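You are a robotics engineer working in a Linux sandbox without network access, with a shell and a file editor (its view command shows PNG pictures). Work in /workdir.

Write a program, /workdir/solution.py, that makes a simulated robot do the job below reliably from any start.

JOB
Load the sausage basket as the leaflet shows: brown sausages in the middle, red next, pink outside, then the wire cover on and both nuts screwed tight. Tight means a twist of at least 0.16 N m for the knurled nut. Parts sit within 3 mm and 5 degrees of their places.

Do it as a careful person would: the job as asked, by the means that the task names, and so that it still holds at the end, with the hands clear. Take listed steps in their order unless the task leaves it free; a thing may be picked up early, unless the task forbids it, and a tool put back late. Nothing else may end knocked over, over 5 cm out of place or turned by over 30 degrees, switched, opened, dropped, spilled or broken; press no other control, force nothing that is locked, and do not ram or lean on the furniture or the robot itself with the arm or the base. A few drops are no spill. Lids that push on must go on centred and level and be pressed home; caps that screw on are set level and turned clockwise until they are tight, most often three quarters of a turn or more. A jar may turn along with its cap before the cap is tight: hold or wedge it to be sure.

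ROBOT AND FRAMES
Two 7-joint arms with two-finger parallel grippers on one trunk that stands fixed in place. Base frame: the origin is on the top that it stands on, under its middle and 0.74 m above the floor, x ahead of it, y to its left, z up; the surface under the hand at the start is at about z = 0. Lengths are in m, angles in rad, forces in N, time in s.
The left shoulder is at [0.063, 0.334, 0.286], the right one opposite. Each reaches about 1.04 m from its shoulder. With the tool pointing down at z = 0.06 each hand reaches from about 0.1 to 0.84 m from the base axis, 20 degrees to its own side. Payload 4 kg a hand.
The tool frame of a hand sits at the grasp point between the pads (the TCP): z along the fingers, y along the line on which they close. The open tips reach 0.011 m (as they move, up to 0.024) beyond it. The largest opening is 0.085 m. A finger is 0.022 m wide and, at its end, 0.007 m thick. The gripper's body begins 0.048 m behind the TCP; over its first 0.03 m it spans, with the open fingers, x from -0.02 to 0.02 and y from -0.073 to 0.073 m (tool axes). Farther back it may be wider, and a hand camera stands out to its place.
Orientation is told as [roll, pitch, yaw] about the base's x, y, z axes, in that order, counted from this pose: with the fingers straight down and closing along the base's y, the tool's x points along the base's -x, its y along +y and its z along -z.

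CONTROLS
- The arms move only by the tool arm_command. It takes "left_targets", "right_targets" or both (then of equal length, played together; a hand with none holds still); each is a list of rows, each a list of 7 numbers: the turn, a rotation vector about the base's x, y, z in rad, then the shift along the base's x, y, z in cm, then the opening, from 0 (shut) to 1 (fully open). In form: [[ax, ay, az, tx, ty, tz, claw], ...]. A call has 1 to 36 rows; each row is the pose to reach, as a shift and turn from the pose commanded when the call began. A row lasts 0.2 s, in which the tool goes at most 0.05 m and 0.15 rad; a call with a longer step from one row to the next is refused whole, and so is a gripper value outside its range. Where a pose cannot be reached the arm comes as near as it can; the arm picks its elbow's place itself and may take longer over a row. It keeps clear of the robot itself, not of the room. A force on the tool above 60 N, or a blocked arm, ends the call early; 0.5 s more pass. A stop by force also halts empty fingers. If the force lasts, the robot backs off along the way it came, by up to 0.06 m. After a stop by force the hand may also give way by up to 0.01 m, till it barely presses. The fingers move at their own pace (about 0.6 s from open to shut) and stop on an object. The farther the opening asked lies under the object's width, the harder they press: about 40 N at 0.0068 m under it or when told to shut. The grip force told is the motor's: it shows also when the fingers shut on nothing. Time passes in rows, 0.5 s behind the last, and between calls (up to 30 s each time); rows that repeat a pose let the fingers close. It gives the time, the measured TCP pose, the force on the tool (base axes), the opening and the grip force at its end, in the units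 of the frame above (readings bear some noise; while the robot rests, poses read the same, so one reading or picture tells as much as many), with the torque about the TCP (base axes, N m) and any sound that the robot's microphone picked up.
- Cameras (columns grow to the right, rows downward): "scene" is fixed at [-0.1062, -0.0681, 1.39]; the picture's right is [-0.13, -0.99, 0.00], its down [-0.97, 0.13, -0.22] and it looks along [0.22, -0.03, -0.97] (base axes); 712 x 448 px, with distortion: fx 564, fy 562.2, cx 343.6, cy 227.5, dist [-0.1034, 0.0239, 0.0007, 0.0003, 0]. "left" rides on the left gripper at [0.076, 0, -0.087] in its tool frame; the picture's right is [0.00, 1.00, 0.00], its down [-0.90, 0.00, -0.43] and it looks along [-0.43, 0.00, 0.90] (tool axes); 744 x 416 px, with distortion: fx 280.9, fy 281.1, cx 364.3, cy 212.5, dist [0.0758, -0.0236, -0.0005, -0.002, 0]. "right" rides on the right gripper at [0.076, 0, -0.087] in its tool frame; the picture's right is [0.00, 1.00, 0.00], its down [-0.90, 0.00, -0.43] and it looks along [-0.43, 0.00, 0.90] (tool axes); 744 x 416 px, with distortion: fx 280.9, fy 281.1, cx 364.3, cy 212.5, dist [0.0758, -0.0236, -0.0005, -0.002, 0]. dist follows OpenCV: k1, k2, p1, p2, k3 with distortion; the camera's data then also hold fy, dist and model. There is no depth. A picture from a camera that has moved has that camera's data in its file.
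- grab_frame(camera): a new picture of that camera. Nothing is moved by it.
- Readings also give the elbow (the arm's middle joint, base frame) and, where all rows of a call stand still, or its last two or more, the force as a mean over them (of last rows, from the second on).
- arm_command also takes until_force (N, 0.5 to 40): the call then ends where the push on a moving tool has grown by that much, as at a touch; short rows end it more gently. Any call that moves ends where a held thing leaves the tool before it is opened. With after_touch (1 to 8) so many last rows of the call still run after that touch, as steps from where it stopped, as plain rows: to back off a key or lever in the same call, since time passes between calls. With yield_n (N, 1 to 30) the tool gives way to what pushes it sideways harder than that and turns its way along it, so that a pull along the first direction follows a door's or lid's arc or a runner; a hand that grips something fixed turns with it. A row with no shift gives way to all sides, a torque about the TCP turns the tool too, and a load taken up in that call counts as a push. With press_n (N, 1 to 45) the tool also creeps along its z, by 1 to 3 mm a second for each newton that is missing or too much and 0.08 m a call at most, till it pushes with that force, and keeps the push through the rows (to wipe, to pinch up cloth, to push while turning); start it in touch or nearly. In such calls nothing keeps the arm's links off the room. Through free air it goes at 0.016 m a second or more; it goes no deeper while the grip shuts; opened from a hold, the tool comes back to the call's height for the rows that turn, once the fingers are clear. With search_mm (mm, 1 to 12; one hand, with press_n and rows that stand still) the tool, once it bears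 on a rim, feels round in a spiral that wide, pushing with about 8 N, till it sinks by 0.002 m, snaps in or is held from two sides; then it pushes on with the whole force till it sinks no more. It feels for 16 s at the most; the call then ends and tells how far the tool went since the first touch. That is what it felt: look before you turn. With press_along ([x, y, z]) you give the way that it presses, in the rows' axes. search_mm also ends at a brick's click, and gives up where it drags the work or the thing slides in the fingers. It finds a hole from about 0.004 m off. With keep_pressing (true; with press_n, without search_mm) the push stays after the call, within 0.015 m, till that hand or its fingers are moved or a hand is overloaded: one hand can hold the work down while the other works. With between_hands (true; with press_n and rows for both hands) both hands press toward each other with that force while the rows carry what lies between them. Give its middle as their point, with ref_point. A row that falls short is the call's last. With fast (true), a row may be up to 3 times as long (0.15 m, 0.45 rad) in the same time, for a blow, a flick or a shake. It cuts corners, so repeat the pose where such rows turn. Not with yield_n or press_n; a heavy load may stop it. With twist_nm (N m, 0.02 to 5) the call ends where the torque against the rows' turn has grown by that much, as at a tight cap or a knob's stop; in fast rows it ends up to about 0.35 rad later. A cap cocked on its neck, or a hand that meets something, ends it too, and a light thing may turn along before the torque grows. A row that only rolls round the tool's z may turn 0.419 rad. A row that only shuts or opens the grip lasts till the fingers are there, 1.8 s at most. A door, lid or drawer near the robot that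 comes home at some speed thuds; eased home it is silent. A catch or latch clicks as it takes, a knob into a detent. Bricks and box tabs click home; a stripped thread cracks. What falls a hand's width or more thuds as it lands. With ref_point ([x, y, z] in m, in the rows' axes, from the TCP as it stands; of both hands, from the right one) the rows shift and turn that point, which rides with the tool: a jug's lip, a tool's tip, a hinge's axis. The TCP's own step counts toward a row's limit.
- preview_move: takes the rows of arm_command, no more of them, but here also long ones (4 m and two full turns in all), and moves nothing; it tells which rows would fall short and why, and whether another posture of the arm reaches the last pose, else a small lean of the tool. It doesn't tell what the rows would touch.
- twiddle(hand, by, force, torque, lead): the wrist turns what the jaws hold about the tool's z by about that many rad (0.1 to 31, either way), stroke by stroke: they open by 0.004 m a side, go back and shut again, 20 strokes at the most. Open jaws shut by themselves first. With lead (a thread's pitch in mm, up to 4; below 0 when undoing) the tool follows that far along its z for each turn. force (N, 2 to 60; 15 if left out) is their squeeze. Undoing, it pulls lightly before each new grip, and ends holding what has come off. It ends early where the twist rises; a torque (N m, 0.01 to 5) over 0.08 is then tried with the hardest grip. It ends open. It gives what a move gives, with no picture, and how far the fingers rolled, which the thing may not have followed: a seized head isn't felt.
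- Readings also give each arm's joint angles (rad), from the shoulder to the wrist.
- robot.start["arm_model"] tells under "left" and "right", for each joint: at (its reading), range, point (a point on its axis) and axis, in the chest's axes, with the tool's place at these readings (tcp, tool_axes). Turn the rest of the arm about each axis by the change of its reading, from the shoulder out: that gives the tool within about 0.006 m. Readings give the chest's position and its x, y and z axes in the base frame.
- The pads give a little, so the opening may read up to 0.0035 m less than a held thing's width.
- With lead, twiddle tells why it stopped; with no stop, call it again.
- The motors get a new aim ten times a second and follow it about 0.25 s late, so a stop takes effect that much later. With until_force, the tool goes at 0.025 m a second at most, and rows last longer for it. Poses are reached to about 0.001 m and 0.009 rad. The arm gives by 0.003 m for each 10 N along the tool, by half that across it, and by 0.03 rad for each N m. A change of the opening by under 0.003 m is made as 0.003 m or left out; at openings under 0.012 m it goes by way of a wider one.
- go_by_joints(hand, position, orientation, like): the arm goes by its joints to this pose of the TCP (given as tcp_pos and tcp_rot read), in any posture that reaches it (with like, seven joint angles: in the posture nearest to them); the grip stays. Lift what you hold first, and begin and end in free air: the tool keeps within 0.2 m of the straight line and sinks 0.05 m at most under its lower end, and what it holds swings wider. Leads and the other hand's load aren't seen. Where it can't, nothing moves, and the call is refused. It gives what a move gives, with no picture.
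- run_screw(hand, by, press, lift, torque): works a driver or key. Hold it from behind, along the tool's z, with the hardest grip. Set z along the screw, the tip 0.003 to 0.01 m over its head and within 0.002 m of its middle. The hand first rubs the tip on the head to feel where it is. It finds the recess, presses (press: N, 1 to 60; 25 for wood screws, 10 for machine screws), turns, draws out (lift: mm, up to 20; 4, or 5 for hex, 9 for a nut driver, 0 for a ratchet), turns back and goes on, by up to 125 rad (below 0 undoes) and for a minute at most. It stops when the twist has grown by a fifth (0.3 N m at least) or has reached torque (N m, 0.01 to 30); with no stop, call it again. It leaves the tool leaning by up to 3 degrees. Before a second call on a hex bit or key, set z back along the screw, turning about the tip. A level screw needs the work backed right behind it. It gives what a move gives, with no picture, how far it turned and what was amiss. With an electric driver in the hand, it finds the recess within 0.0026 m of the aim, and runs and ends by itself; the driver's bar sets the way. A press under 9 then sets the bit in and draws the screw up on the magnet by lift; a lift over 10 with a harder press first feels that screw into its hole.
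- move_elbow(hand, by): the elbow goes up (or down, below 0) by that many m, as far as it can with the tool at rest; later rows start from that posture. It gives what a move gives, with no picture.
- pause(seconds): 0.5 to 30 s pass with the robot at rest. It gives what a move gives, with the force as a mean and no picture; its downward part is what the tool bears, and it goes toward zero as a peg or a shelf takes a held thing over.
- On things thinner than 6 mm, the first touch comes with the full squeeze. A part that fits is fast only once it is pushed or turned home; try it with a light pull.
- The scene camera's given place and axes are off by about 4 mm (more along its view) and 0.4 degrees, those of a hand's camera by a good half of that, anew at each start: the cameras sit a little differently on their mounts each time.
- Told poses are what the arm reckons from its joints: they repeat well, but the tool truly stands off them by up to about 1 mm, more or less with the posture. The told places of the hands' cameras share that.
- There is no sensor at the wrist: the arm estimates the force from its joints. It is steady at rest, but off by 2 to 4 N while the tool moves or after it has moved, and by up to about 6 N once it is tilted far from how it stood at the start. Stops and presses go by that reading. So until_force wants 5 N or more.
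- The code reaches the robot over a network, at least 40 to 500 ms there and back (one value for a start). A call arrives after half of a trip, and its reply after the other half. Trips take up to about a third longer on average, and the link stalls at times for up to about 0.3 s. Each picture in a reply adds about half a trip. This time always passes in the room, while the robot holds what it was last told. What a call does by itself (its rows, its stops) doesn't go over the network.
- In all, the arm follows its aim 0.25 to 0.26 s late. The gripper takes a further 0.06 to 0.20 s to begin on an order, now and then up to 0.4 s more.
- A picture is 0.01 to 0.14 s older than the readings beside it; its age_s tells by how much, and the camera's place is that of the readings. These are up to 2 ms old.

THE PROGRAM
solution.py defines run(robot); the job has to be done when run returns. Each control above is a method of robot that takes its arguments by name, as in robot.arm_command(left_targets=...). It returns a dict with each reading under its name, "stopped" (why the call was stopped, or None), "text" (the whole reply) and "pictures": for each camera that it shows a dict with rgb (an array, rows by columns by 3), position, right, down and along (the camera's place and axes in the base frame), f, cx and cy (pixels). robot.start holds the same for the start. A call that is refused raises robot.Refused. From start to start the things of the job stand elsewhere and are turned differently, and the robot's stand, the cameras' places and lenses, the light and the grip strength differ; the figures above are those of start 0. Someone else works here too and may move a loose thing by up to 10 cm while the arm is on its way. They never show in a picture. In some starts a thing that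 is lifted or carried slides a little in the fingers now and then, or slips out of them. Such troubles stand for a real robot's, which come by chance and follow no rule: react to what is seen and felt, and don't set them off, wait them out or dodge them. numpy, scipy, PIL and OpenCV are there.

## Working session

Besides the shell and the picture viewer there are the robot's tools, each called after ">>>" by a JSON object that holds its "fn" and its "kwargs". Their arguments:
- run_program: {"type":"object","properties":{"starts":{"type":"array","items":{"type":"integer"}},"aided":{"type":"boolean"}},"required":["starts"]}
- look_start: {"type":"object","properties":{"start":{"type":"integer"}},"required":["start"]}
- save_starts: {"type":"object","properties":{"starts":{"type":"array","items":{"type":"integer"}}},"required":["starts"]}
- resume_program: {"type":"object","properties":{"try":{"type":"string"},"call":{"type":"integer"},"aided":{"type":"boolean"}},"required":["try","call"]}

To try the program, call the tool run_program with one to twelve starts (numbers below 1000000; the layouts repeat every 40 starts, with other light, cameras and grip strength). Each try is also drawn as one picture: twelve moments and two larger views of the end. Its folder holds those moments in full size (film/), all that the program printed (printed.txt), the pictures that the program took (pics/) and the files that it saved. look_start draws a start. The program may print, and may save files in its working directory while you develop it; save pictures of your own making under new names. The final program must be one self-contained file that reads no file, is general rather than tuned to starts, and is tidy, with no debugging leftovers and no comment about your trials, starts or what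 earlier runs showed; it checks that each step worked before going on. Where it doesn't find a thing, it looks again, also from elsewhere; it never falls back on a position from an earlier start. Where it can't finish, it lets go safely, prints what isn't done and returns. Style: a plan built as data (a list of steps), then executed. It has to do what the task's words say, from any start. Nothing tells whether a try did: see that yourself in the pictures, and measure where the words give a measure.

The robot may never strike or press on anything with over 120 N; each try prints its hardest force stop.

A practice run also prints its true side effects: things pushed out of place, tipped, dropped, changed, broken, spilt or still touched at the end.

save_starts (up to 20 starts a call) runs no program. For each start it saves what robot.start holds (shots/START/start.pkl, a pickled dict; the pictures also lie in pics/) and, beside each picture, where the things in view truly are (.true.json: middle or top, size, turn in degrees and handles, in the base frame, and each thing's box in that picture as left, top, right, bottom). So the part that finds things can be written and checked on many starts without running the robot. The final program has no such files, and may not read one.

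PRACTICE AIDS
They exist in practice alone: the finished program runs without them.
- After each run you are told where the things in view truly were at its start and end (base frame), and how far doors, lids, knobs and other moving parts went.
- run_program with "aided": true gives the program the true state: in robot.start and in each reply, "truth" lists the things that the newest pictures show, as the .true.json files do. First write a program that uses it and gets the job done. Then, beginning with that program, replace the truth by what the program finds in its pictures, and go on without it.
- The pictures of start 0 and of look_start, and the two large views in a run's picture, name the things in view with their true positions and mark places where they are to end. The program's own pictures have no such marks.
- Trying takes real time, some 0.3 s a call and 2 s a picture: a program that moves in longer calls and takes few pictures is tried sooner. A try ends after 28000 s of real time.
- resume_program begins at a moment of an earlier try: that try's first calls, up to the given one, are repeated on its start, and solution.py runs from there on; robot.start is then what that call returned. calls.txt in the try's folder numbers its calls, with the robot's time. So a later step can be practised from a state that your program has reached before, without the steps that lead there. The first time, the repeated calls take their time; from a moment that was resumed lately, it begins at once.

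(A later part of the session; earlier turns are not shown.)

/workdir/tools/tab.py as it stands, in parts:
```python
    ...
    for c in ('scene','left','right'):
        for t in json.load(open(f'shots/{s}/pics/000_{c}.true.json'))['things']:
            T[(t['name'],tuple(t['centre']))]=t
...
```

View /workdir/tmp/mont0.png

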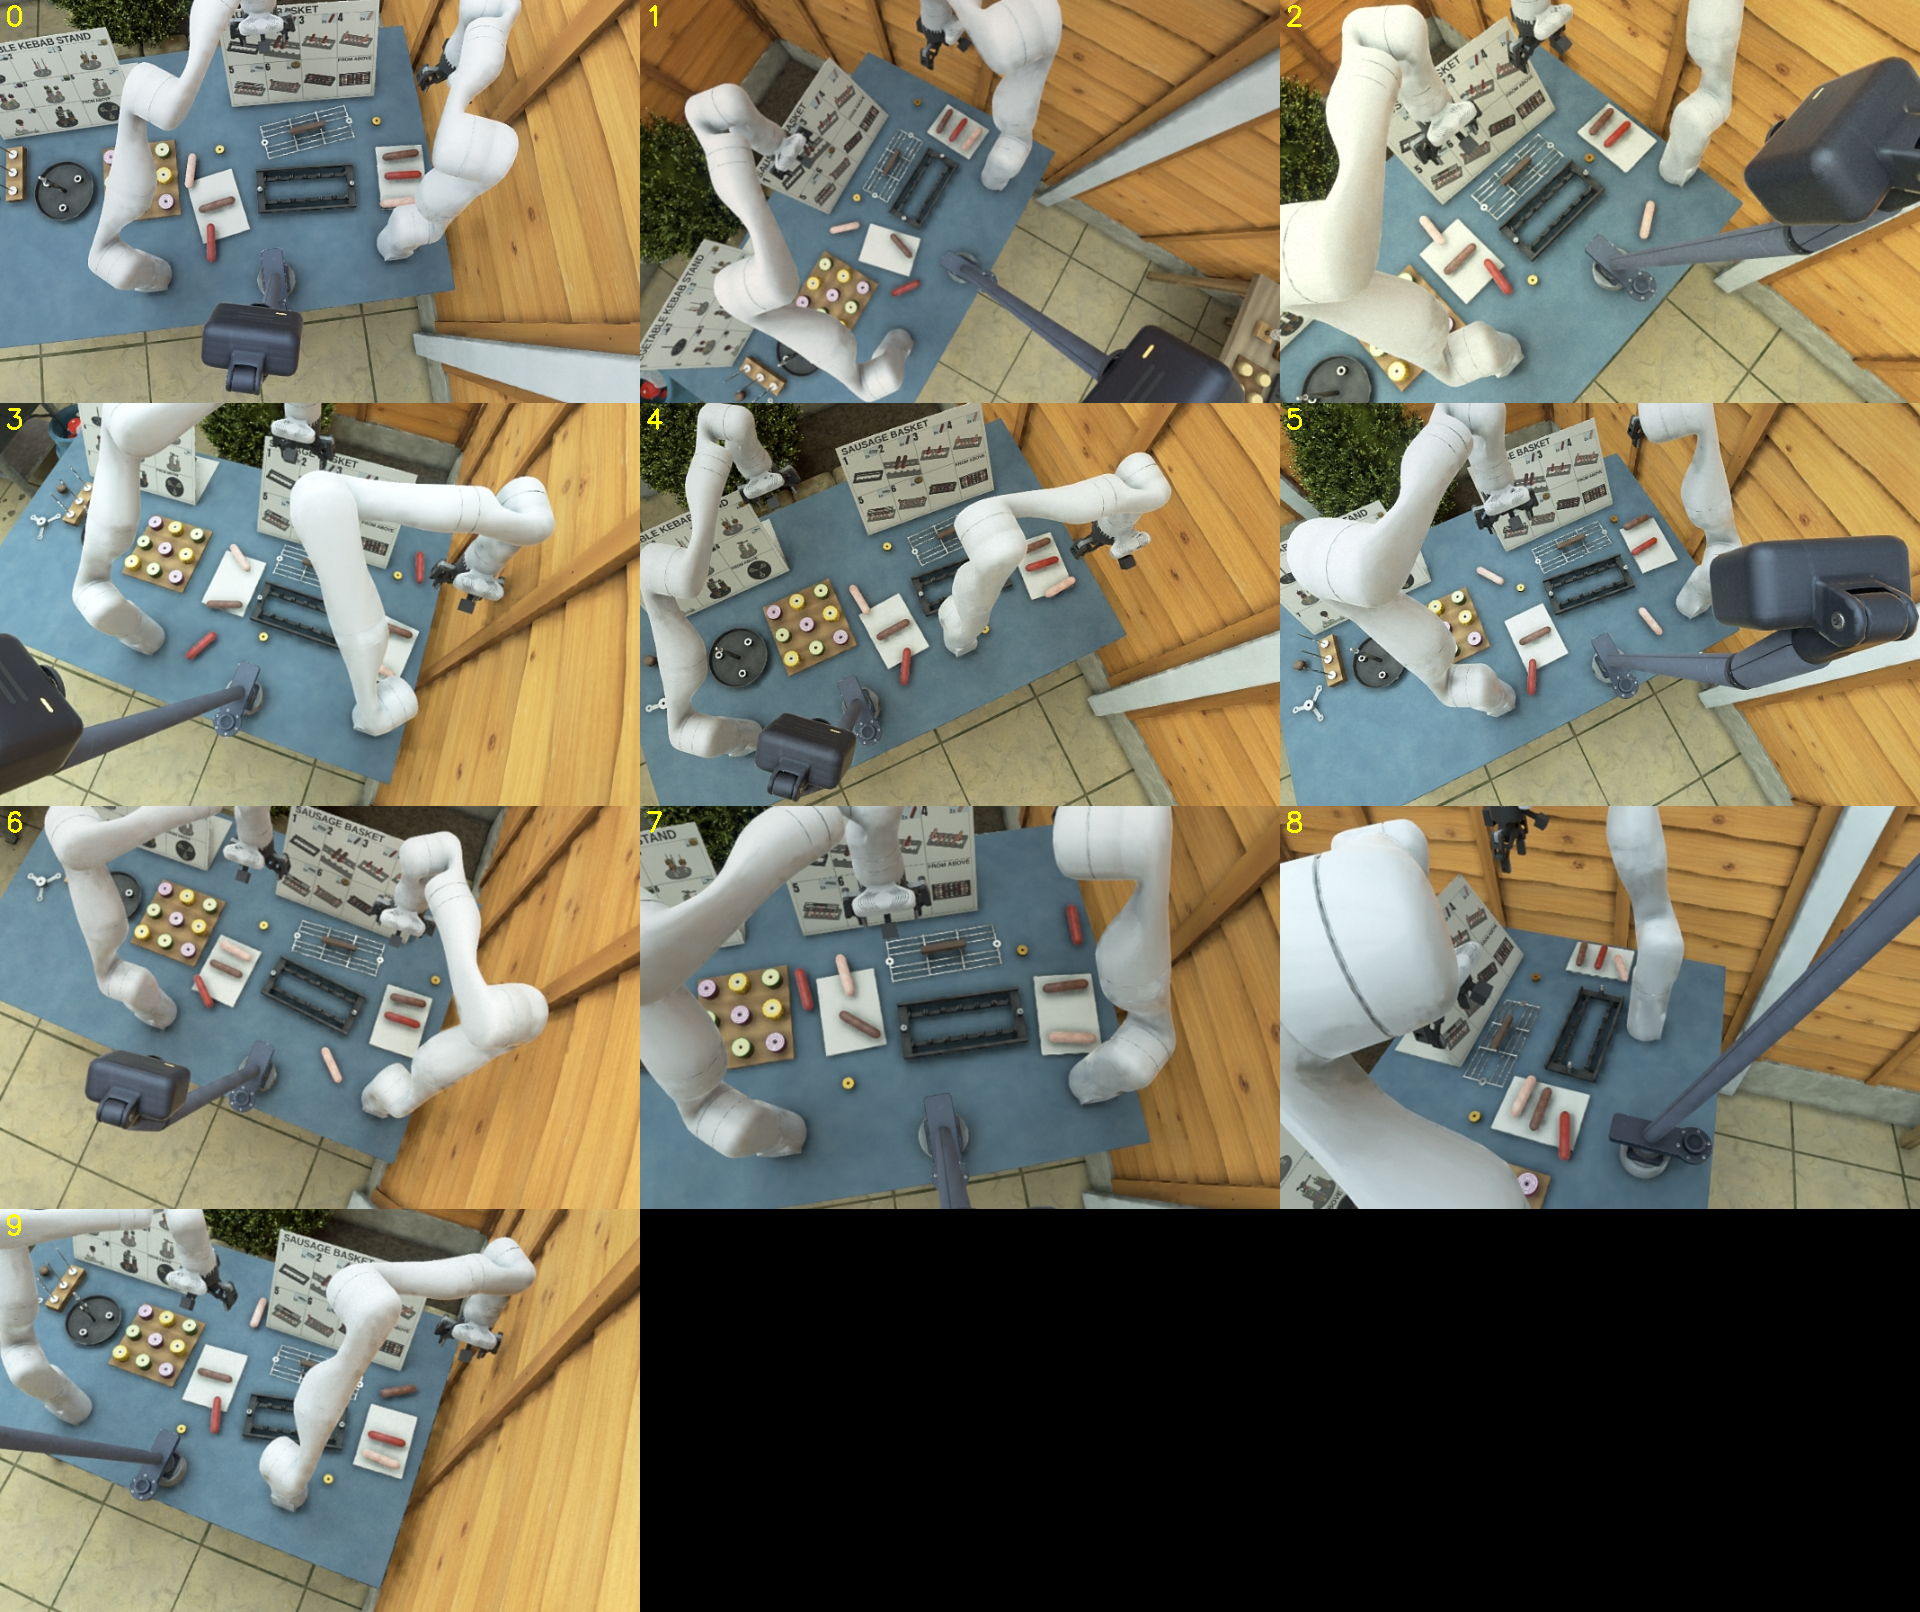

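View /workdir/tmp/mont10.png

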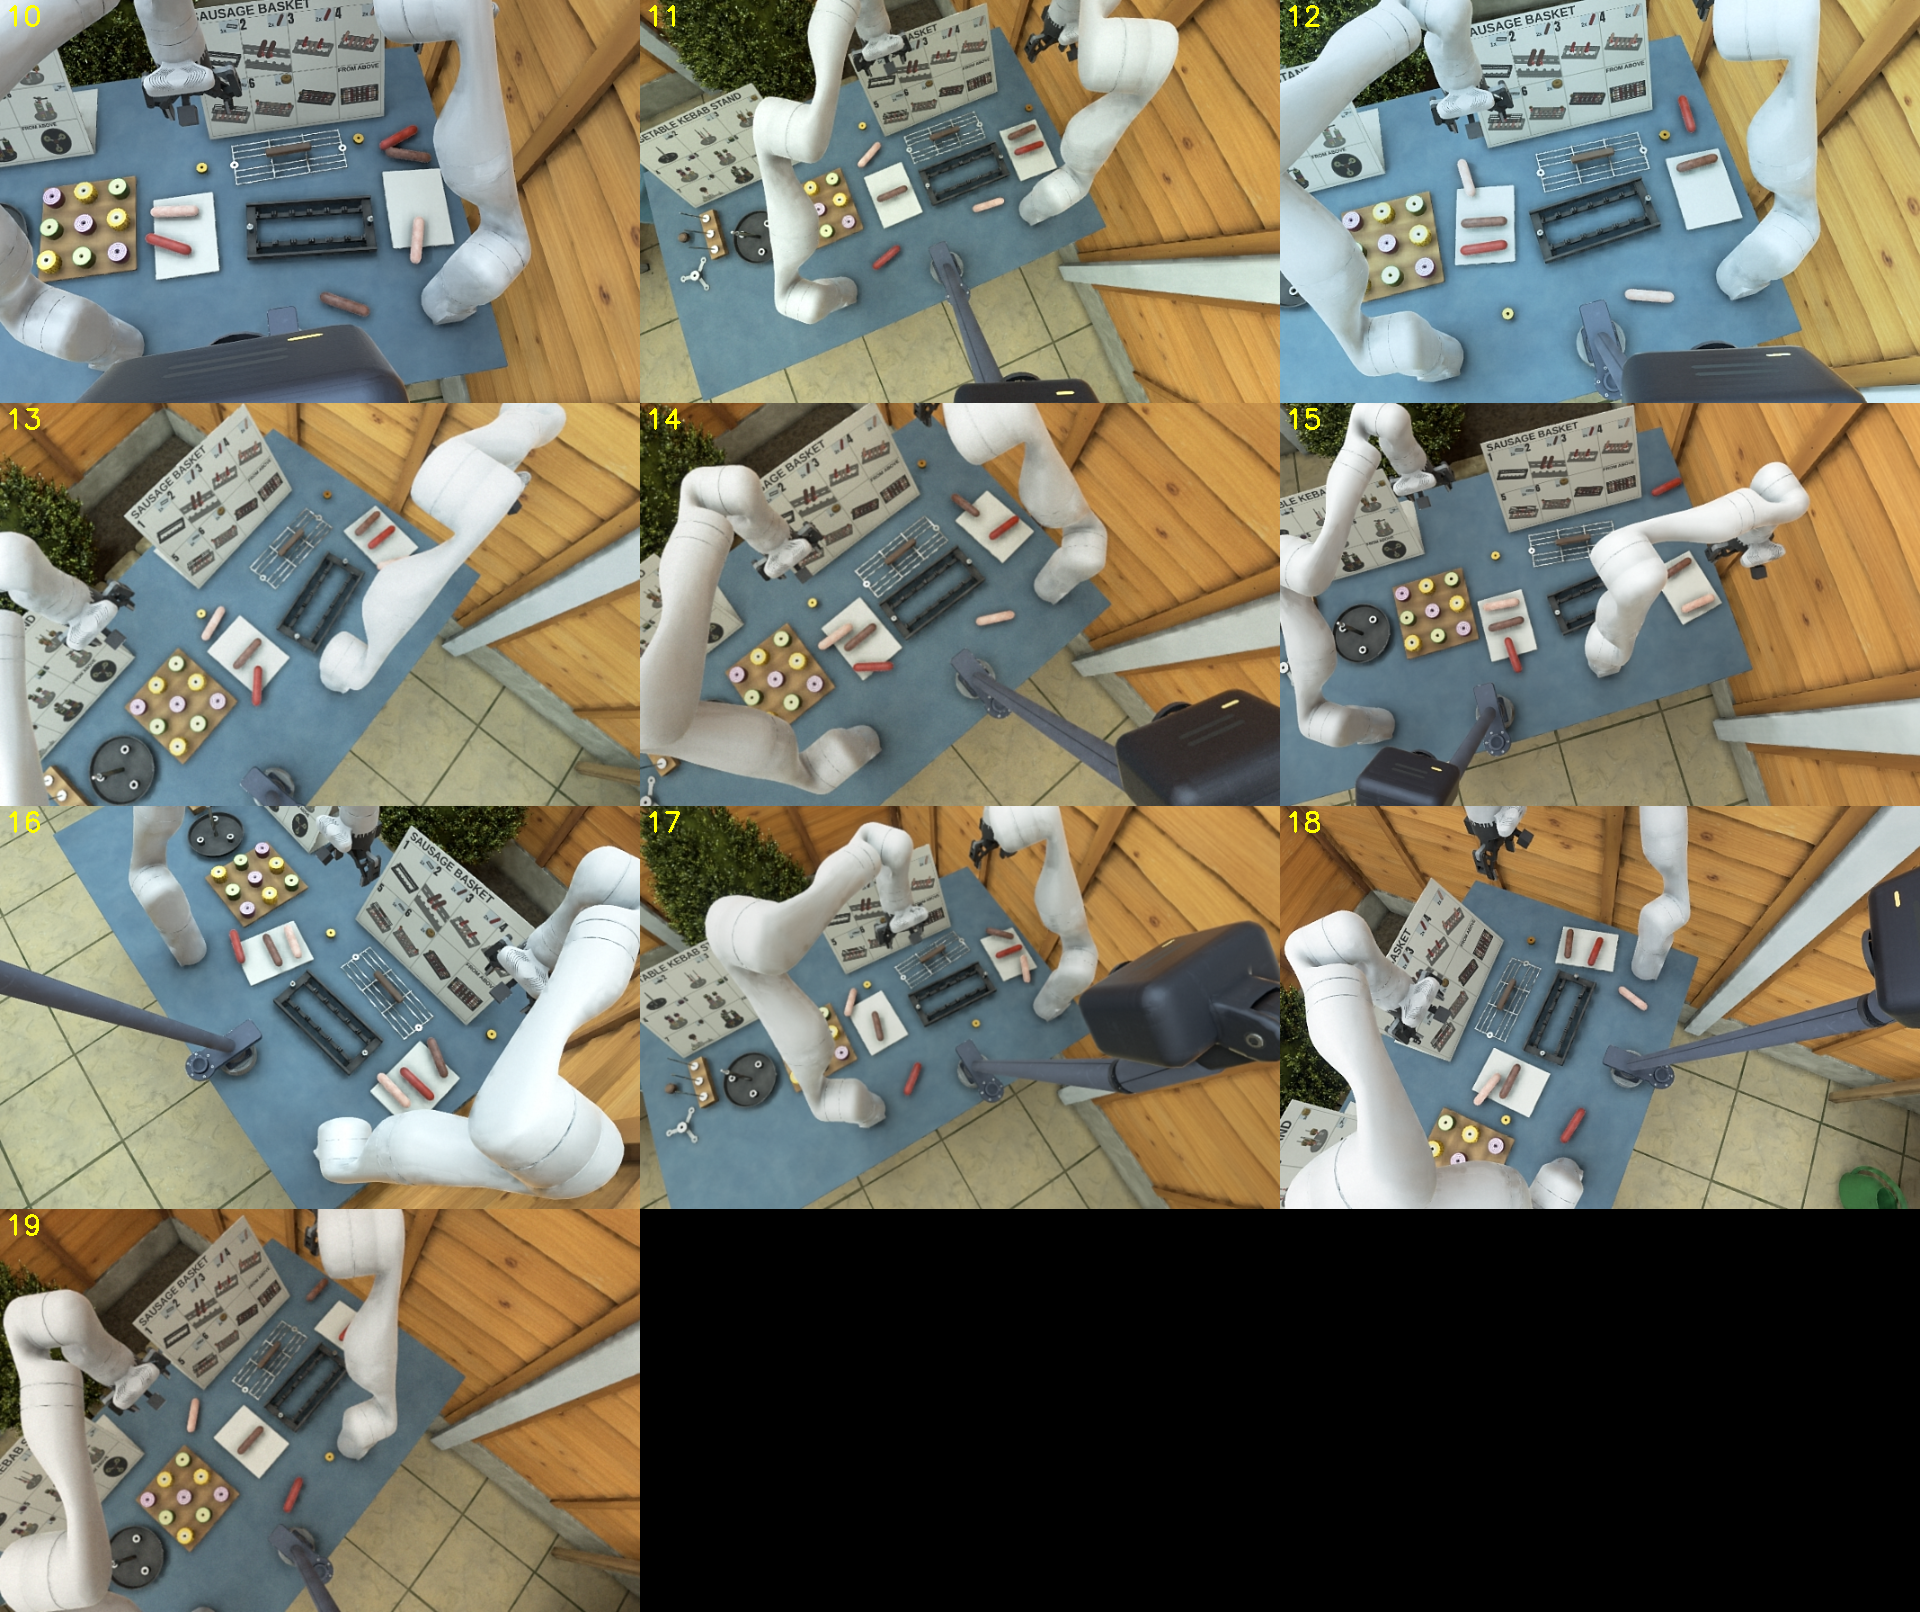

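```bash
cd /workdir; cat > tools/plan.py <<'E'
import json,pickle,numpy as np,cv2
def things(s):
    T={}
    for c in ('scene','left','right'):
        for t in json.load(open(f'shots/{s}/pics/000_{c}.true.json'))['things']:
            T[(t['name'],tuple(t['centre']))]=t
    return list(T.values())
if __name__=='__main__':
  S=300
  def px(p): return (int((0.55-p[1])*S),int((0.75-p[0])*S))
  ims=[]
  col={'beef':(40,60,120),'chorizo':(0,0,255),'pork':(180,180,255),'knurled':(0,220,255),'sausage':(0,0,0),'wire':(160,160,160),'leaflet':(0,160,0),'meat':(255,255,255)}
  for s in range(40):
    im=np.full((int(0.85*S),int(1.4*S),3),(170,130,90),np.uint8)
    cnt={}
    for t in sorted(things(s),key=lambda t:-t['size'][0]*t['size'][1]):
        k=t['name'].split()[0]; cnt[k]=cnt.get(k,0)+1
        a=np.radians(t['yaw']);R=np.array([[np.cos(a),-np.sin(a)],[np.sin(a),np.cos(a)]])
        P=[px(np.array(t['centre'][:2])+R@(np.array(t['size'][:2])*q/2)) for q in ([1,1],[1,-1],[-1,-1],[-1,1])]
        cv2.fillPoly(im,[np.array(P)],col.get(k,(255,0,255)))
    for p in ([0,0],[0.06,0.33],[0.06,-0.33]): cv2.circle(im,px(p),int(0.05*S),(80,80,80),1)
    cv2.putText(im,str(s),(5,25),0,0.8,(0,255,255),2)
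    cv2.rectangle(im,(0,0),(im.shape[1]-1,im.shape[0]-1),(0,0,0))
    ims.append(im)
    miss=[k for k,n in dict(beef=2,chorizo=2,pork=2,knurled=2,sausage=1,wire=1).items() if cnt.get(k,0)!=n]
    if miss: print(s,miss)
  M=np.vstack([np.hstack(ims[i:i+5]) for i in range(0,40,5)])
  cv2.imwrite('tmp/plan.png',M)
  for n in ('sausage basket','wire cover','knurled nut','beef sausage','chorizo sausage','pork sausage'):
    A=np.array([t['centre']+[t['yaw'],t['tilt']]+t['size'] for s in range(40) for t in things(s) if t['name']==n])
    print(n,A.min(0),A.max(0))
E
python3 tools/plan.py
```

```text
19 ['pork', 'knurled']
30 ['chorizo']
sausage basket [ 1.98e-01 -5.73e-01  2.60e-02 -9.80e+01  0.00e+00  2.74e-01  1.26e-01
  5.20e-02] [ 2.78e-01 -1.40e-02  2.60e-02 -7.70e+01  0.00e+00  2.74e-01  1.26e-01
  5.20e-02]
wire cover [ 3.64e-01 -6.16e-01  2.20e-02 -9.90e+01  0.00e+00  2.73e-01  1.04e-01
  4.30e-02] [ 4.42e-01  1.00e-03  2.20e-02 -8.20e+01  0.00e+00  2.73e-01  1.04e-01
  4.30e-02]
knurled nut [ 5.20e-02 -8.19e-01  8.00e-03 -1.79e+02  0.00e+00  2.50e-02  2.50e-02
  1.60e-02] [5.80e-01 2.57e-01 8.00e-03 1.77e+02 0.00e+00 2.50e-02 2.50e-02 1.60e-02]
beef sausage [ 6.30e-02 -8.39e-01  1.20e-02 -1.80e+02  0.00e+00  2.30e-02  1.06e-01
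  2.30e-02] [4.65e-01 2.48e-01 2.00e-02 1.60e+02 1.66e+02 2.30e-02 1.06e-01 2.30e-02]
chorizo sausage [ 4.40e-02 -8.40e-01  1.20e-02 -1.75e+02  0.00e+00  2.30e-02  1.06e-01
  2.30e-02] [5.30e-01 2.60e-01 2.00e-02 1.80e+02 1.24e+02 2.30e-02 1.06e-01 2.30e-02]
pork sausage [ 1.80e-02 -8.12e-01  1.20e-02 -1.70e+02  0.00e+00  2.30e-02  1.06e-01
  2.30e-02] [5.31e-01 2.83e-01 2.00e-02 1.77e+02 1.73e+02 2.30e-02 1.06e-01 2.30e-02]
```

View /workdir/tmp/plan.png

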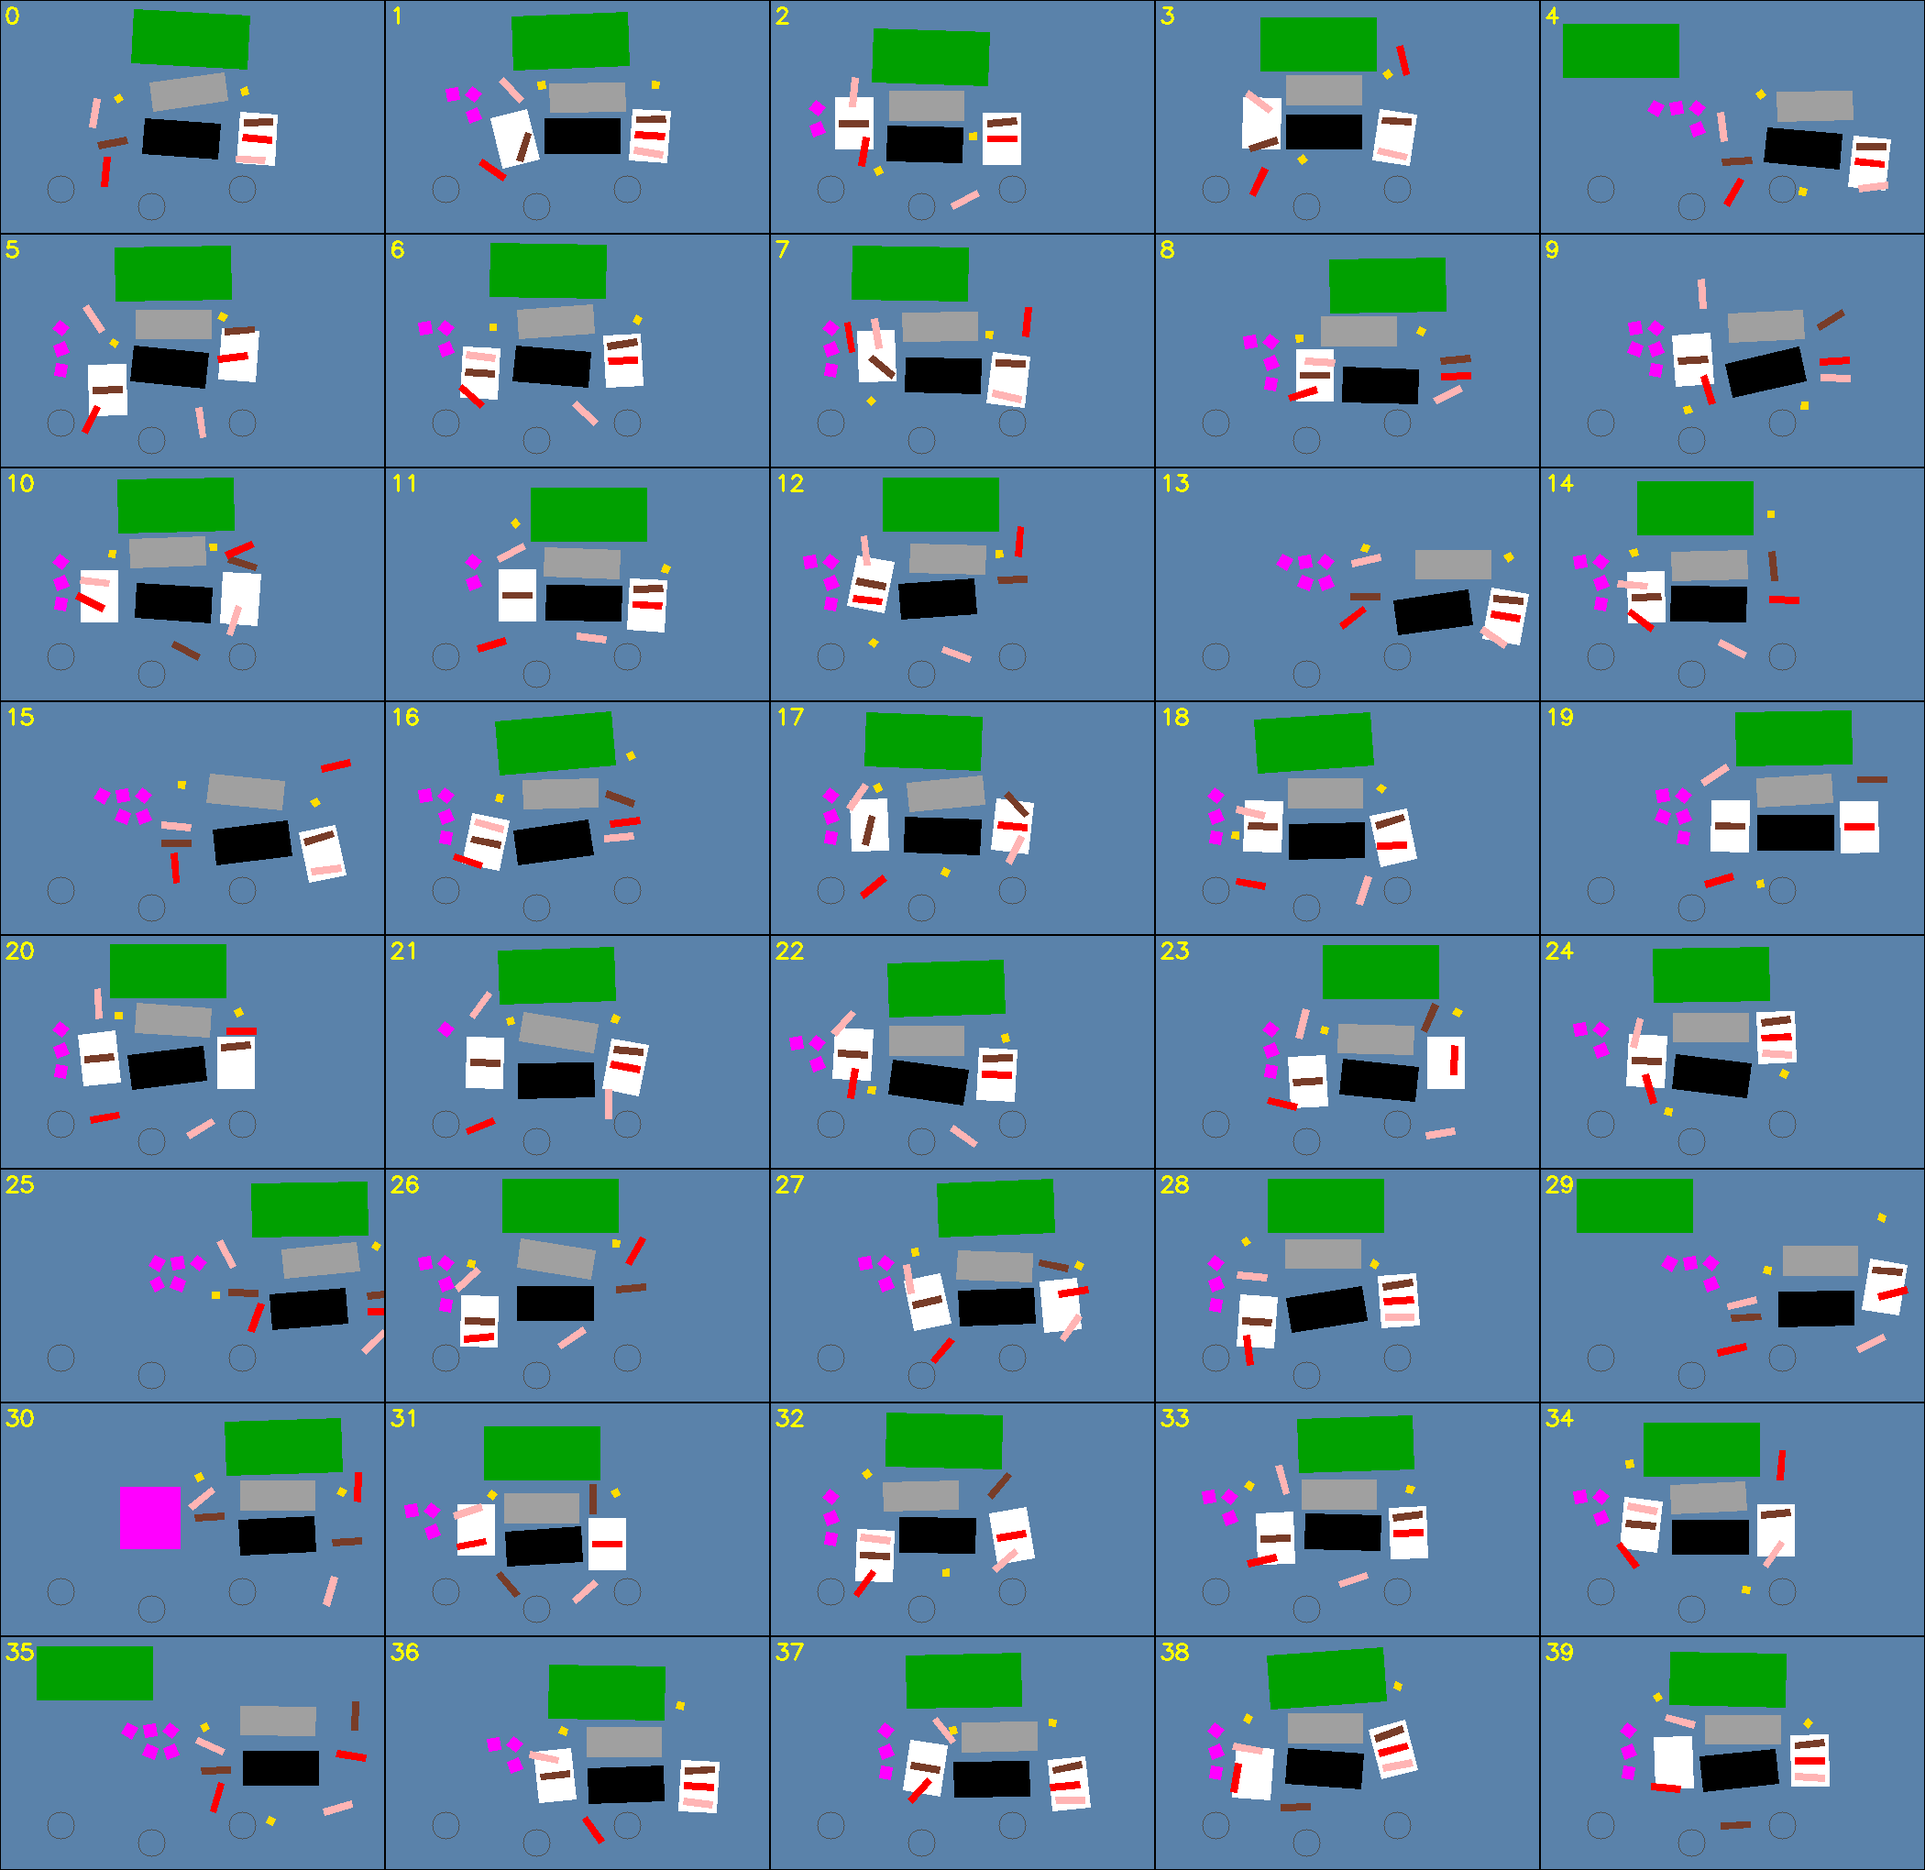

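```bash
cd /workdir; cat > solution.py <<'E'
import numpy as np, pickle
from scipy.spatial.transform import Rotation as Rot
R0=np.diag([-1.,1,-1])
def rot(rpy): return Rot.from_euler('xyz',rpy).as_matrix()@R0
class B:
    def __init__(s,robot): s.r=robot; s.last=robot.start; s.n=0
    def pose(s,h): return np.array(s.last[h+'_tcp_pos']),rot(s.last[h+'_tcp_rot'])
    def move(s,h,p,rpy,claw=1,**kw):
        p0,Ra=s.pose(h); rv=Rot.from_matrix(rot(rpy)@Ra.T).as_rotvec(); d=np.array(p)-p0
        n=int(max(np.linalg.norm(d)/0.04,np.linalg.norm(rv)/0.13,1))+1
        rows=[list(rv*i/n)+list(100*d*i/n)+[claw] for i in range(1,n+1)]
        s.last=s.r.arm_command(**{h+'_targets':rows},**kw)
        print(s.last['text']); print(list(s.last['pictures']))
    def pic(s,c):
        r=s.r.grab_frame(camera=c); print(r['text'], list(r.keys()))
        pickle.dump(r,open(f'p{s.n}.pkl','wb')); s.n+=1
def run(robot):
    b=B(robot)
    b.move('left',[0.35,0.3,0.32],[0,0,0])
    b.move('right',[0.33,-0.14,0.28],[0,-0.4,0]); b.pic('right')
    b.move('right',[0.42,-0.05,0.22],[0,-0.7,0]); b.pic('right')
    b.move('right',[0.42,-0.24,0.22],[0,-0.7,0]); b.pic('right')
    b.move('right',[0.25,-0.11,0.16],[0,0,0]); b.pic('right')
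    b.move('right',[0.245,-0.11,0.09],[0,0,0]); b.pic('right')
    b.move('right',[0.245,-0.23,0.08],[0,0,0]); b.pic('right')
    b.move('right',[0.245,-0.17,0.09],[0,0,-1.57]); b.pic('right')
    b.move('right',[0.40,-0.137,0.11],[0,0,0]); b.pic('right')
    b.move('right',[0.40,-0.25,0.07],[0,0,0]); b.pic('right')
    b.move('right',[0.418,-0.34,0.04],[0,0,0]); b.pic('right')
    b.move('right',[0.305,-0.39,0.08],[0,0,0]); b.pic('right')
    b.pic('scene')
E
```

```text
(no output)
```

>>> {"fn": "run_program", "kwargs": {"starts": [0], "aided": true}}

```text
start 0: the program ran to its end; ended at 31 s after 24 calls; force stops 0; side effects: none; picture: runs/004_start0/film.png
truly, at the start (base frame, m): sausage basket middle [0.245, -0.111, 0.026], turned -94.0 degrees; pork sausage middle [0.338, 0.205, 0.016], turned 81.0 degrees; chorizo sausage middle [0.125, 0.166, 0.019], turned 85.0 degrees; beef sausage middle [0.229, 0.14, 0.02], turned 11.0 degrees; beef sausage middle [0.305, -0.39, 0.02], turned 1.0 degrees; chorizo sausage middle [0.245, -0.386, 0.02], turned -4.0 degrees; pork sausage middle [0.169, -0.361, 0.02], turned 177.0 degrees; wire cover middle [0.416, -0.137, 0.022], turned -82.0 degrees; knurled nut middle [0.391, 0.118, 0.008], turned 122.0 degrees; knurled nut middle [0.418, -0.34, 0.008], turned -72.0 degrees; leaflet middle [0.607, -0.143, 0.133], turned -93.0 degrees; meat board middle [0.245, -0.386, 0.004], turned -94.0 degrees
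truly, at the end (base frame, m): sausage basket middle [0.245, -0.111, 0.026], turned -94.0 degrees; pork sausage middle [0.338, 0.205, 0.016], turned 81.0 degrees; chorizo sausage middle [0.125, 0.166, 0.019], turned 85.0 degrees; beef sausage middle [0.229, 0.14, 0.02], turned 11.0 degrees; beef sausage middle [0.305, -0.39, 0.02], turned 1.0 degrees; chorizo sausage middle [0.245, -0.386, 0.02], turned -4.0 degrees; pork sausage middle [0.169, -0.361, 0.02], turned 177.0 degrees; wire cover middle [0.416, -0.137, 0.022], turned -82.0 degrees; knurled nut middle [0.391, 0.118, 0.008], turned 122.0 degrees; knurled nut middle [0.418, -0.34, 0.008], turned -72.0 degrees; meat board middle [0.245, -0.386, 0.004], turned -94.0 degrees; corn wheel middle [0.33, 0.278, 0.023], turned 110.0 degrees; courgette slice middle [0.406, 0.278, 0.022], turned -130.0 degrees; onion slice middle [0.33, 0.353, 0.02], turned 70.0 degrees; corn wheel middle [0.406, 0.353, 0.023], turned -170.0 degrees; onion slice middle [0.254, 0.278, 0.02], turned -10.0 degrees
11, 0.2996, 0.3204]
left_tcp_rot: [0.0, 0.001, 0.002]
left_ft_force: [1.6, -1.0, 1.1]
left_moment: [0.12, 0.18, 0.0]
left_opening: 0.0852
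left_grip_force: 0.0
left_joint angles: [0.248, -0.033, 0.145, 1.85, 0.003, 1.325, 3.035]
left_elbow: [0.0479, 0.3392, 0.7061]
right_tcp_pos: [0.3992, -0.2502, 0.07]
right_tcp_rot: [0.009, -0.002, -0.002]
right_ft_force: [0.9, -1.5, 2.4]
right_moment: [0.28, 0.2, 0.01]
right_opening: 0.0852
right_grip_force: 0.0
right_joint angles: [-2.105, -1.339, -1.384, 2.131, -1.281, 1.609, -2.021]
right_elbow: [0.26, 0.0291, 0.376]
right joints allow a turn about the tool's z of: [1.047, -6.283]
chest position: [-0.0002, -0.0001, 0.2858]
chest axes: [[1.0, 0.0, 0.0], [0.0, 1.0, 0.0], [0.0, 0.0, 1.0]]
[]
taken ['stopped', 'text', 'taken', 'truth', 'pictures']
time: 27.9
left_tcp_pos: [0.3511, 0.2996, 0.3204]
left_tcp_rot: [0.0, 0.001, 0.002]
left_ft_force: [1.5, -0.9, 1.2]
left_moment: [0.09, 0.18, 0.0]
left_opening: 0.0852
left_grip_force: 0.0
left_joint angles: [0.248, -0.033, 0.145, 1.85, 0.003, 1.325, 3.035]
left_elbow: [0.0479, 0.3392, 0.7061]
right_tcp_pos: [0.4188, -0.3407, 0.0396]
right_tcp_rot: [-0.002, 0.002, 0.001]
right_ft_force: [-1.5, -1.7, 1.2]
right_moment: [0.43, -0.17, 0.0]
right_opening: 0.0852
right_grip_force: 0.1
right_joint angles: [-2.37, -1.377, -1.471, 2.115, -1.353, 1.552, -1.789]
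right_elbow: [0.3492, -0.034, 0.361]
right joints allow a turn about the tool's z of: [1.222, -5.76]
chest position: [-0.0002, -0.0001, 0.2858]
chest axes: [[1.0, 0.0, 0.0], [0.0, 1.0, 0.0], [0.0, 0.0, 1.0]]
[]
taken ['stopped', 'text', 'taken', 'truth', 'pictures']
time: 29.9
left_tcp_pos: [0.3511, 0.2997, 0.3202]
left_tcp_rot: [0.0, 0.002, 0.002]
left_ft_force: [1.5, -0.9, 1.1]
left_moment: [0.1, 0.17, 0.0]
left_opening: 0.0852
left_grip_force: 0.1
left_joint angles: [0.248, -0.033, 0.145, 1.85, 0.003, 1.325, 3.035]
left_elbow: [0.0489, 0.3381, 0.7059]
right_tcp_pos: [0.3038, -0.3889, 0.0799]
right_tcp_rot: [0.0, -0.003, 0.001]
right_ft_force: [-1.9, -1.2, 1.6]
right_moment: [0.33, -0.2, -0.03]
right_opening: 0.0852
right_grip_force: 0.1
right_joint angles: [-2.496, -1.208, -1.312, 2.419, -1.145, 1.463, -1.34]
right_elbow: [0.3701, -0.084, 0.4299]
right joints allow a turn about the tool's z of: [1.92, -5.411]
chest position: [-0.0002, -0.0001, 0.2858]
chest axes: [[1.0, 0.0, 0.0], [0.0, 1.0, 0.0], [0.0, 0.0, 1.0]]
[]
taken ['stopped', 'text', 'taken', 'truth', 'pictures']
taken ['stopped', 'text', 'taken', 'truth', 'pictures']
```

```bash
cd /workdir; ls runs/004_start0 runs/004_start0/pics runs/004_start0/film; cat runs/004_start0/calls.txt; grep -E "right_(tcp|elbow|joint)|allow|stop|short" runs/004_start0/printed.txt | head -70
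```

```text
runs/004_start0:
calls.txt
film
film.png
p0.pkl
p1.pkl
p10.pkl
p11.pkl
p2.pkl
p3.pkl
p4.pkl
p5.pkl
p6.pkl
p7.pkl
p8.pkl
p9.pkl
pics
printed.txt
solution.py

runs/004_start0/film:
00_0s.png
01_7s.png
02_7s.png
03_14s.png
04_14s.png
05_21s.png
06_21s.png
07_26s.png
08_26s.png
09_31s.png
10_31s.png
11_31s.png

runs/004_start0/pics:
000_left.json
000_left.png
000_right.json
000_right.png
000_scene.json
000_scene.png
004_right.json
004_right.png
006_right.json
006_right.png
008_right.json
008_right.png
011_right.json
011_right.png
013_right.json
013_right.png
015_right.json
015_right.png
018_right.json
018_right.png
020_right.json
020_right.png
023_right.json
023_right.png
025_right.json
025_right.png
027_right.json
027_right.png
028_scene.json
028_scene.png
1 3.5 s arm_command
2 7.0 s arm_command
3 7.3 s grab_frame
4 8.6 s arm_command
5 8.9 s grab_frame
6 10.9 s arm_command
7 11.2 s grab_frame
8 13.6 s arm_command
9 13.9 s grab_frame
10 15.3 s arm_command
11 15.5 s grab_frame
12 17.1 s arm_command
13 17.4 s grab_frame
14 20.8 s arm_command
15 21.1 s grab_frame
16 24.0 s arm_command
17 24.3 s grab_frame
18 26.1 s arm_command
19 26.3 s grab_frame
20 27.9 s arm_command
21 28.2 s grab_frame
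22 29.9 s arm_command
23 30.2 s grab_frame
24 30.6 s grab_frame
right_tcp_pos: [0.373, -0.4535, 0.3132]
right_tcp_rot: [0.002, 0.0, 0.0]
right_joint angles: [0.005, 0.073, 0.419, 1.77, -0.031, 1.306, -2.719]
right_elbow: [0.093, -0.3358, 0.7049]
left joints allow a turn about the tool's z of: [0.0, -6.109]
right_tcp_pos: [0.3298, -0.1399, 0.2795]
right_tcp_rot: [0.0, -0.398, 0.0]
right_joint angles: [-1.019, -0.749, -1.028, 2.103, -0.705, 1.11, -2.932]
right_elbow: [-0.0989, -0.0872, 0.59]
right joints allow a turn about the tool's z of: [0.0, -6.283]
taken ['stopped', 'text', 'taken', 'truth', 'pictures']
right_tcp_pos: [0.3701, -0.1011, 0.2536]
right_tcp_rot: [-0.004, -0.525, 0.0]
right_joint angles: [-1.054, -0.745, -1.264, 2.119, -0.766, 0.836, -3.049]
right_elbow: [-0.0918, -0.0831, 0.591]
right hand out of reach, approached as far as the arm can: row 2 (row 2: the arm would meet the robot's body; short by 0.009 m and 0.017 rad)
right joints allow a turn about the tool's z of: [0.0, -6.283]
taken ['stopped', 'text', 'taken', 'truth', 'pictures']
right_tcp_pos: [0.4195, -0.2396, 0.2206]
right_tcp_rot: [0.004, -0.702, 0.002]
right_joint angles: [-1.196, -0.211, -1.442, 2.482, -0.991, 0.014, -2.468]
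right_elbow: [0.0148, -0.2461, 0.6959]
right joints allow a turn about the tool's z of: [2.618, -6.283]
taken ['stopped', 'text', 'taken', 'truth', 'pictures']
right_tcp_pos: [0.2498, -0.1102, 0.1592]
right_tcp_rot: [-0.01, -0.011, 0.0]
right_joint angles: [-1.271, -0.824, -1.415, 2.183, -0.853, 1.257, -2.883]
right_elbow: [-0.0429, -0.0339, 0.567]
right joints allow a turn about the tool's z of: [0.0, -6.283]
taken ['stopped', 'text', 'taken', 'truth', 'pictures']
right_tcp_pos: [0.2453, -0.1106, 0.0906]
right_tcp_rot: [0.005, 0.002, 0.0]
right_joint angles: [-1.386, -0.911, -1.6, 2.297, -1.063, 1.136, -2.726]
right_elbow: [-0.0142, -0.002, 0.5389]
right joints allow a turn about the tool's z of: [0.524, -6.283]
taken ['stopped', 'text', 'taken', 'truth', 'pictures']
right_tcp_pos: [0.2442, -0.229, 0.0802]
right_tcp_rot: [0.012, 0.002, 0.0]
right_joint angles: [-1.735, -0.763, -1.606, 2.538, -1.065, 0.927, -2.197]
right_elbow: [0.096, -0.0372, 0.5849]
right joints allow a turn about the tool's z of: [1.222, -5.76]
taken ['stopped', 'text', 'taken', 'truth', 'pictures']
right_tcp_pos: [0.2447, -0.1869, 0.0871]
right_tcp_rot: [-0.004, 0.007, -1.175]
right_joint angles: [-1.817, -1.621, -0.857, 2.463, -1.004, 2.046, -3.06]
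right_elbow: [0.1551, 0.079, 0.26]
right hand out of reach, approached as far as the arm can: row 11 (row 11: joint 6, 7 at its end (1 is at the shoulder); short by 0.008 m and 0.157 rad)
right joints allow a turn about the tool's z of: [0.0, -6.283]
taken ['stopped', 'text', 'taken', 'truth', 'pictures']
right_tcp_pos: [0.4007, -0.1367, 0.1102]
right_tcp_rot: [-0.004, 0.001, -0.002]
right_joint angles: [-1.854, -1.335, -1.306, 1.948, -1.248, 1.721, -2.426]
right_elbow: [0.1651, 0.0669, 0.3781]
right joints allow a turn about the tool's z of: [0.698, -6.283]
taken ['stopped', 'text', 'taken', 'truth', 'pictures']
right_tcp_pos: [0.3992, -0.2502, 0.07]
right_tcp_rot: [0.009, -0.002, -0.002]
right_joint angles: [-2.105, -1.339, -1.384, 2.131, -1.281, 1.609, -2.021]
right_elbow: [0.26, 0.0291, 0.376]
right joints allow a turn about the tool's z of: [1.047, -6.283]
taken ['stopped', 'text', 'taken', 'truth', 'pictures']
right_tcp_pos: [0.4188, -0.3407, 0.0396]
right_tcp_rot: [-0.002, 0.002, 0.001]
right_joint angles: [-2.37, -1.377, -1.471, 2.115, -1.353, 1.552, -1.789]
right_elbow: [0.3492, -0.034, 0.361]
right joints allow a turn about the tool's z of: [1.222, -5.76]
taken ['stopped', 'text', 'taken', 'truth', 'pictures']
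right_tcp_pos: [0.3038, -0.3889, 0.0799]
right_tcp_rot: [0.0, -0.003, 0.001]
right_joint angles: [-2.496, -1.208, -1.312, 2.419, -1.145, 1.463, -1.34]
```

View /workdir/runs/004_start0/film.png

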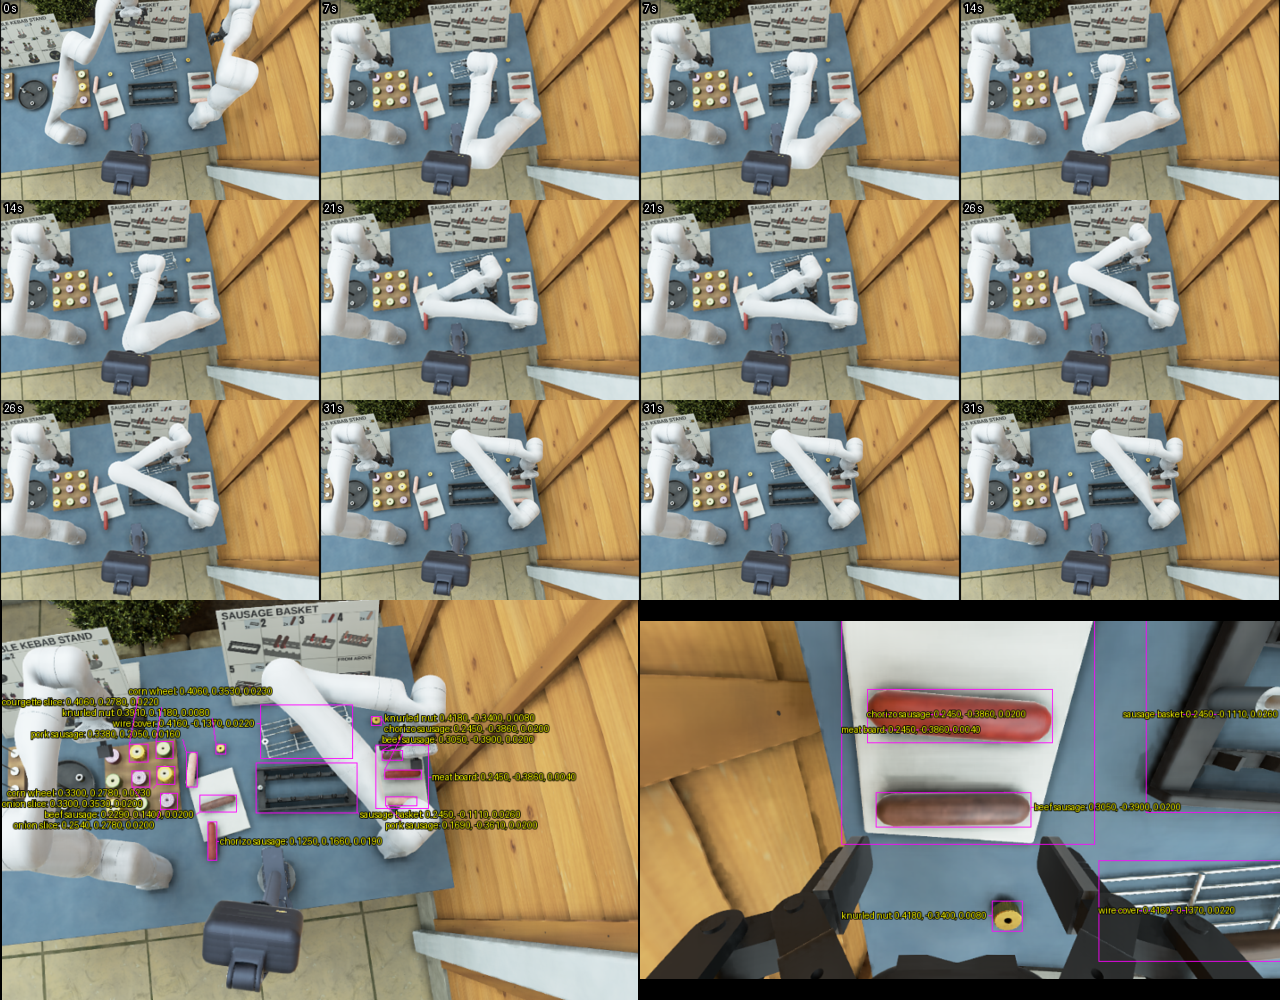

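```bash
cd /workdir; cat > tools/grid.py <<'E'
import sys,cv2,numpy as np
# usage: grid.py out cols scale files...
out,cols,sc=sys.argv[1],int(sys.argv[2]),float(sys.argv[3])
ims=[]
for f in sys.argv[4:]:
    im=cv2.imread(f); im=cv2.resize(im,(int(744*sc),int(416*sc)),interpolation=cv2.INTER_CUBIC if sc>1 else cv2.INTER_AREA)
    cv2.putText(im,f.split('/')[-1][:-4],(3,14),0,0.5,(0,255,255),1); ims.append(im)
while len(ims)%cols: ims.append(np.zeros_like(ims[0]))
cv2.imwrite(out,np.vstack([np.hstack(ims[i:i+cols]) for i in range(0,len(ims),cols)]))
E
P=runs/004_start0/pics; python3 - <<'E'
import cv2,numpy as np
P='/workdir/runs/004_start0/pics/'
ims=[cv2.resize(cv2.imread(P+f)[::-1,::-1],None,fx=2,fy=2,interpolation=cv2.INTER_CUBIC) for f in('006_right.png','008_right.png')]
cv2.imwrite('/workdir/tmp/a.png',np.vstack(ims))
E
python3 tools/grid.py tmp/b.png 2 1.25 $P/011_right.png $P/013_right.png $P/015_right.png $P/018_right.png $P/020_right.png $P/023_right.png $P/025_right.png $P/027_right.png
```

```text
(no output)
```

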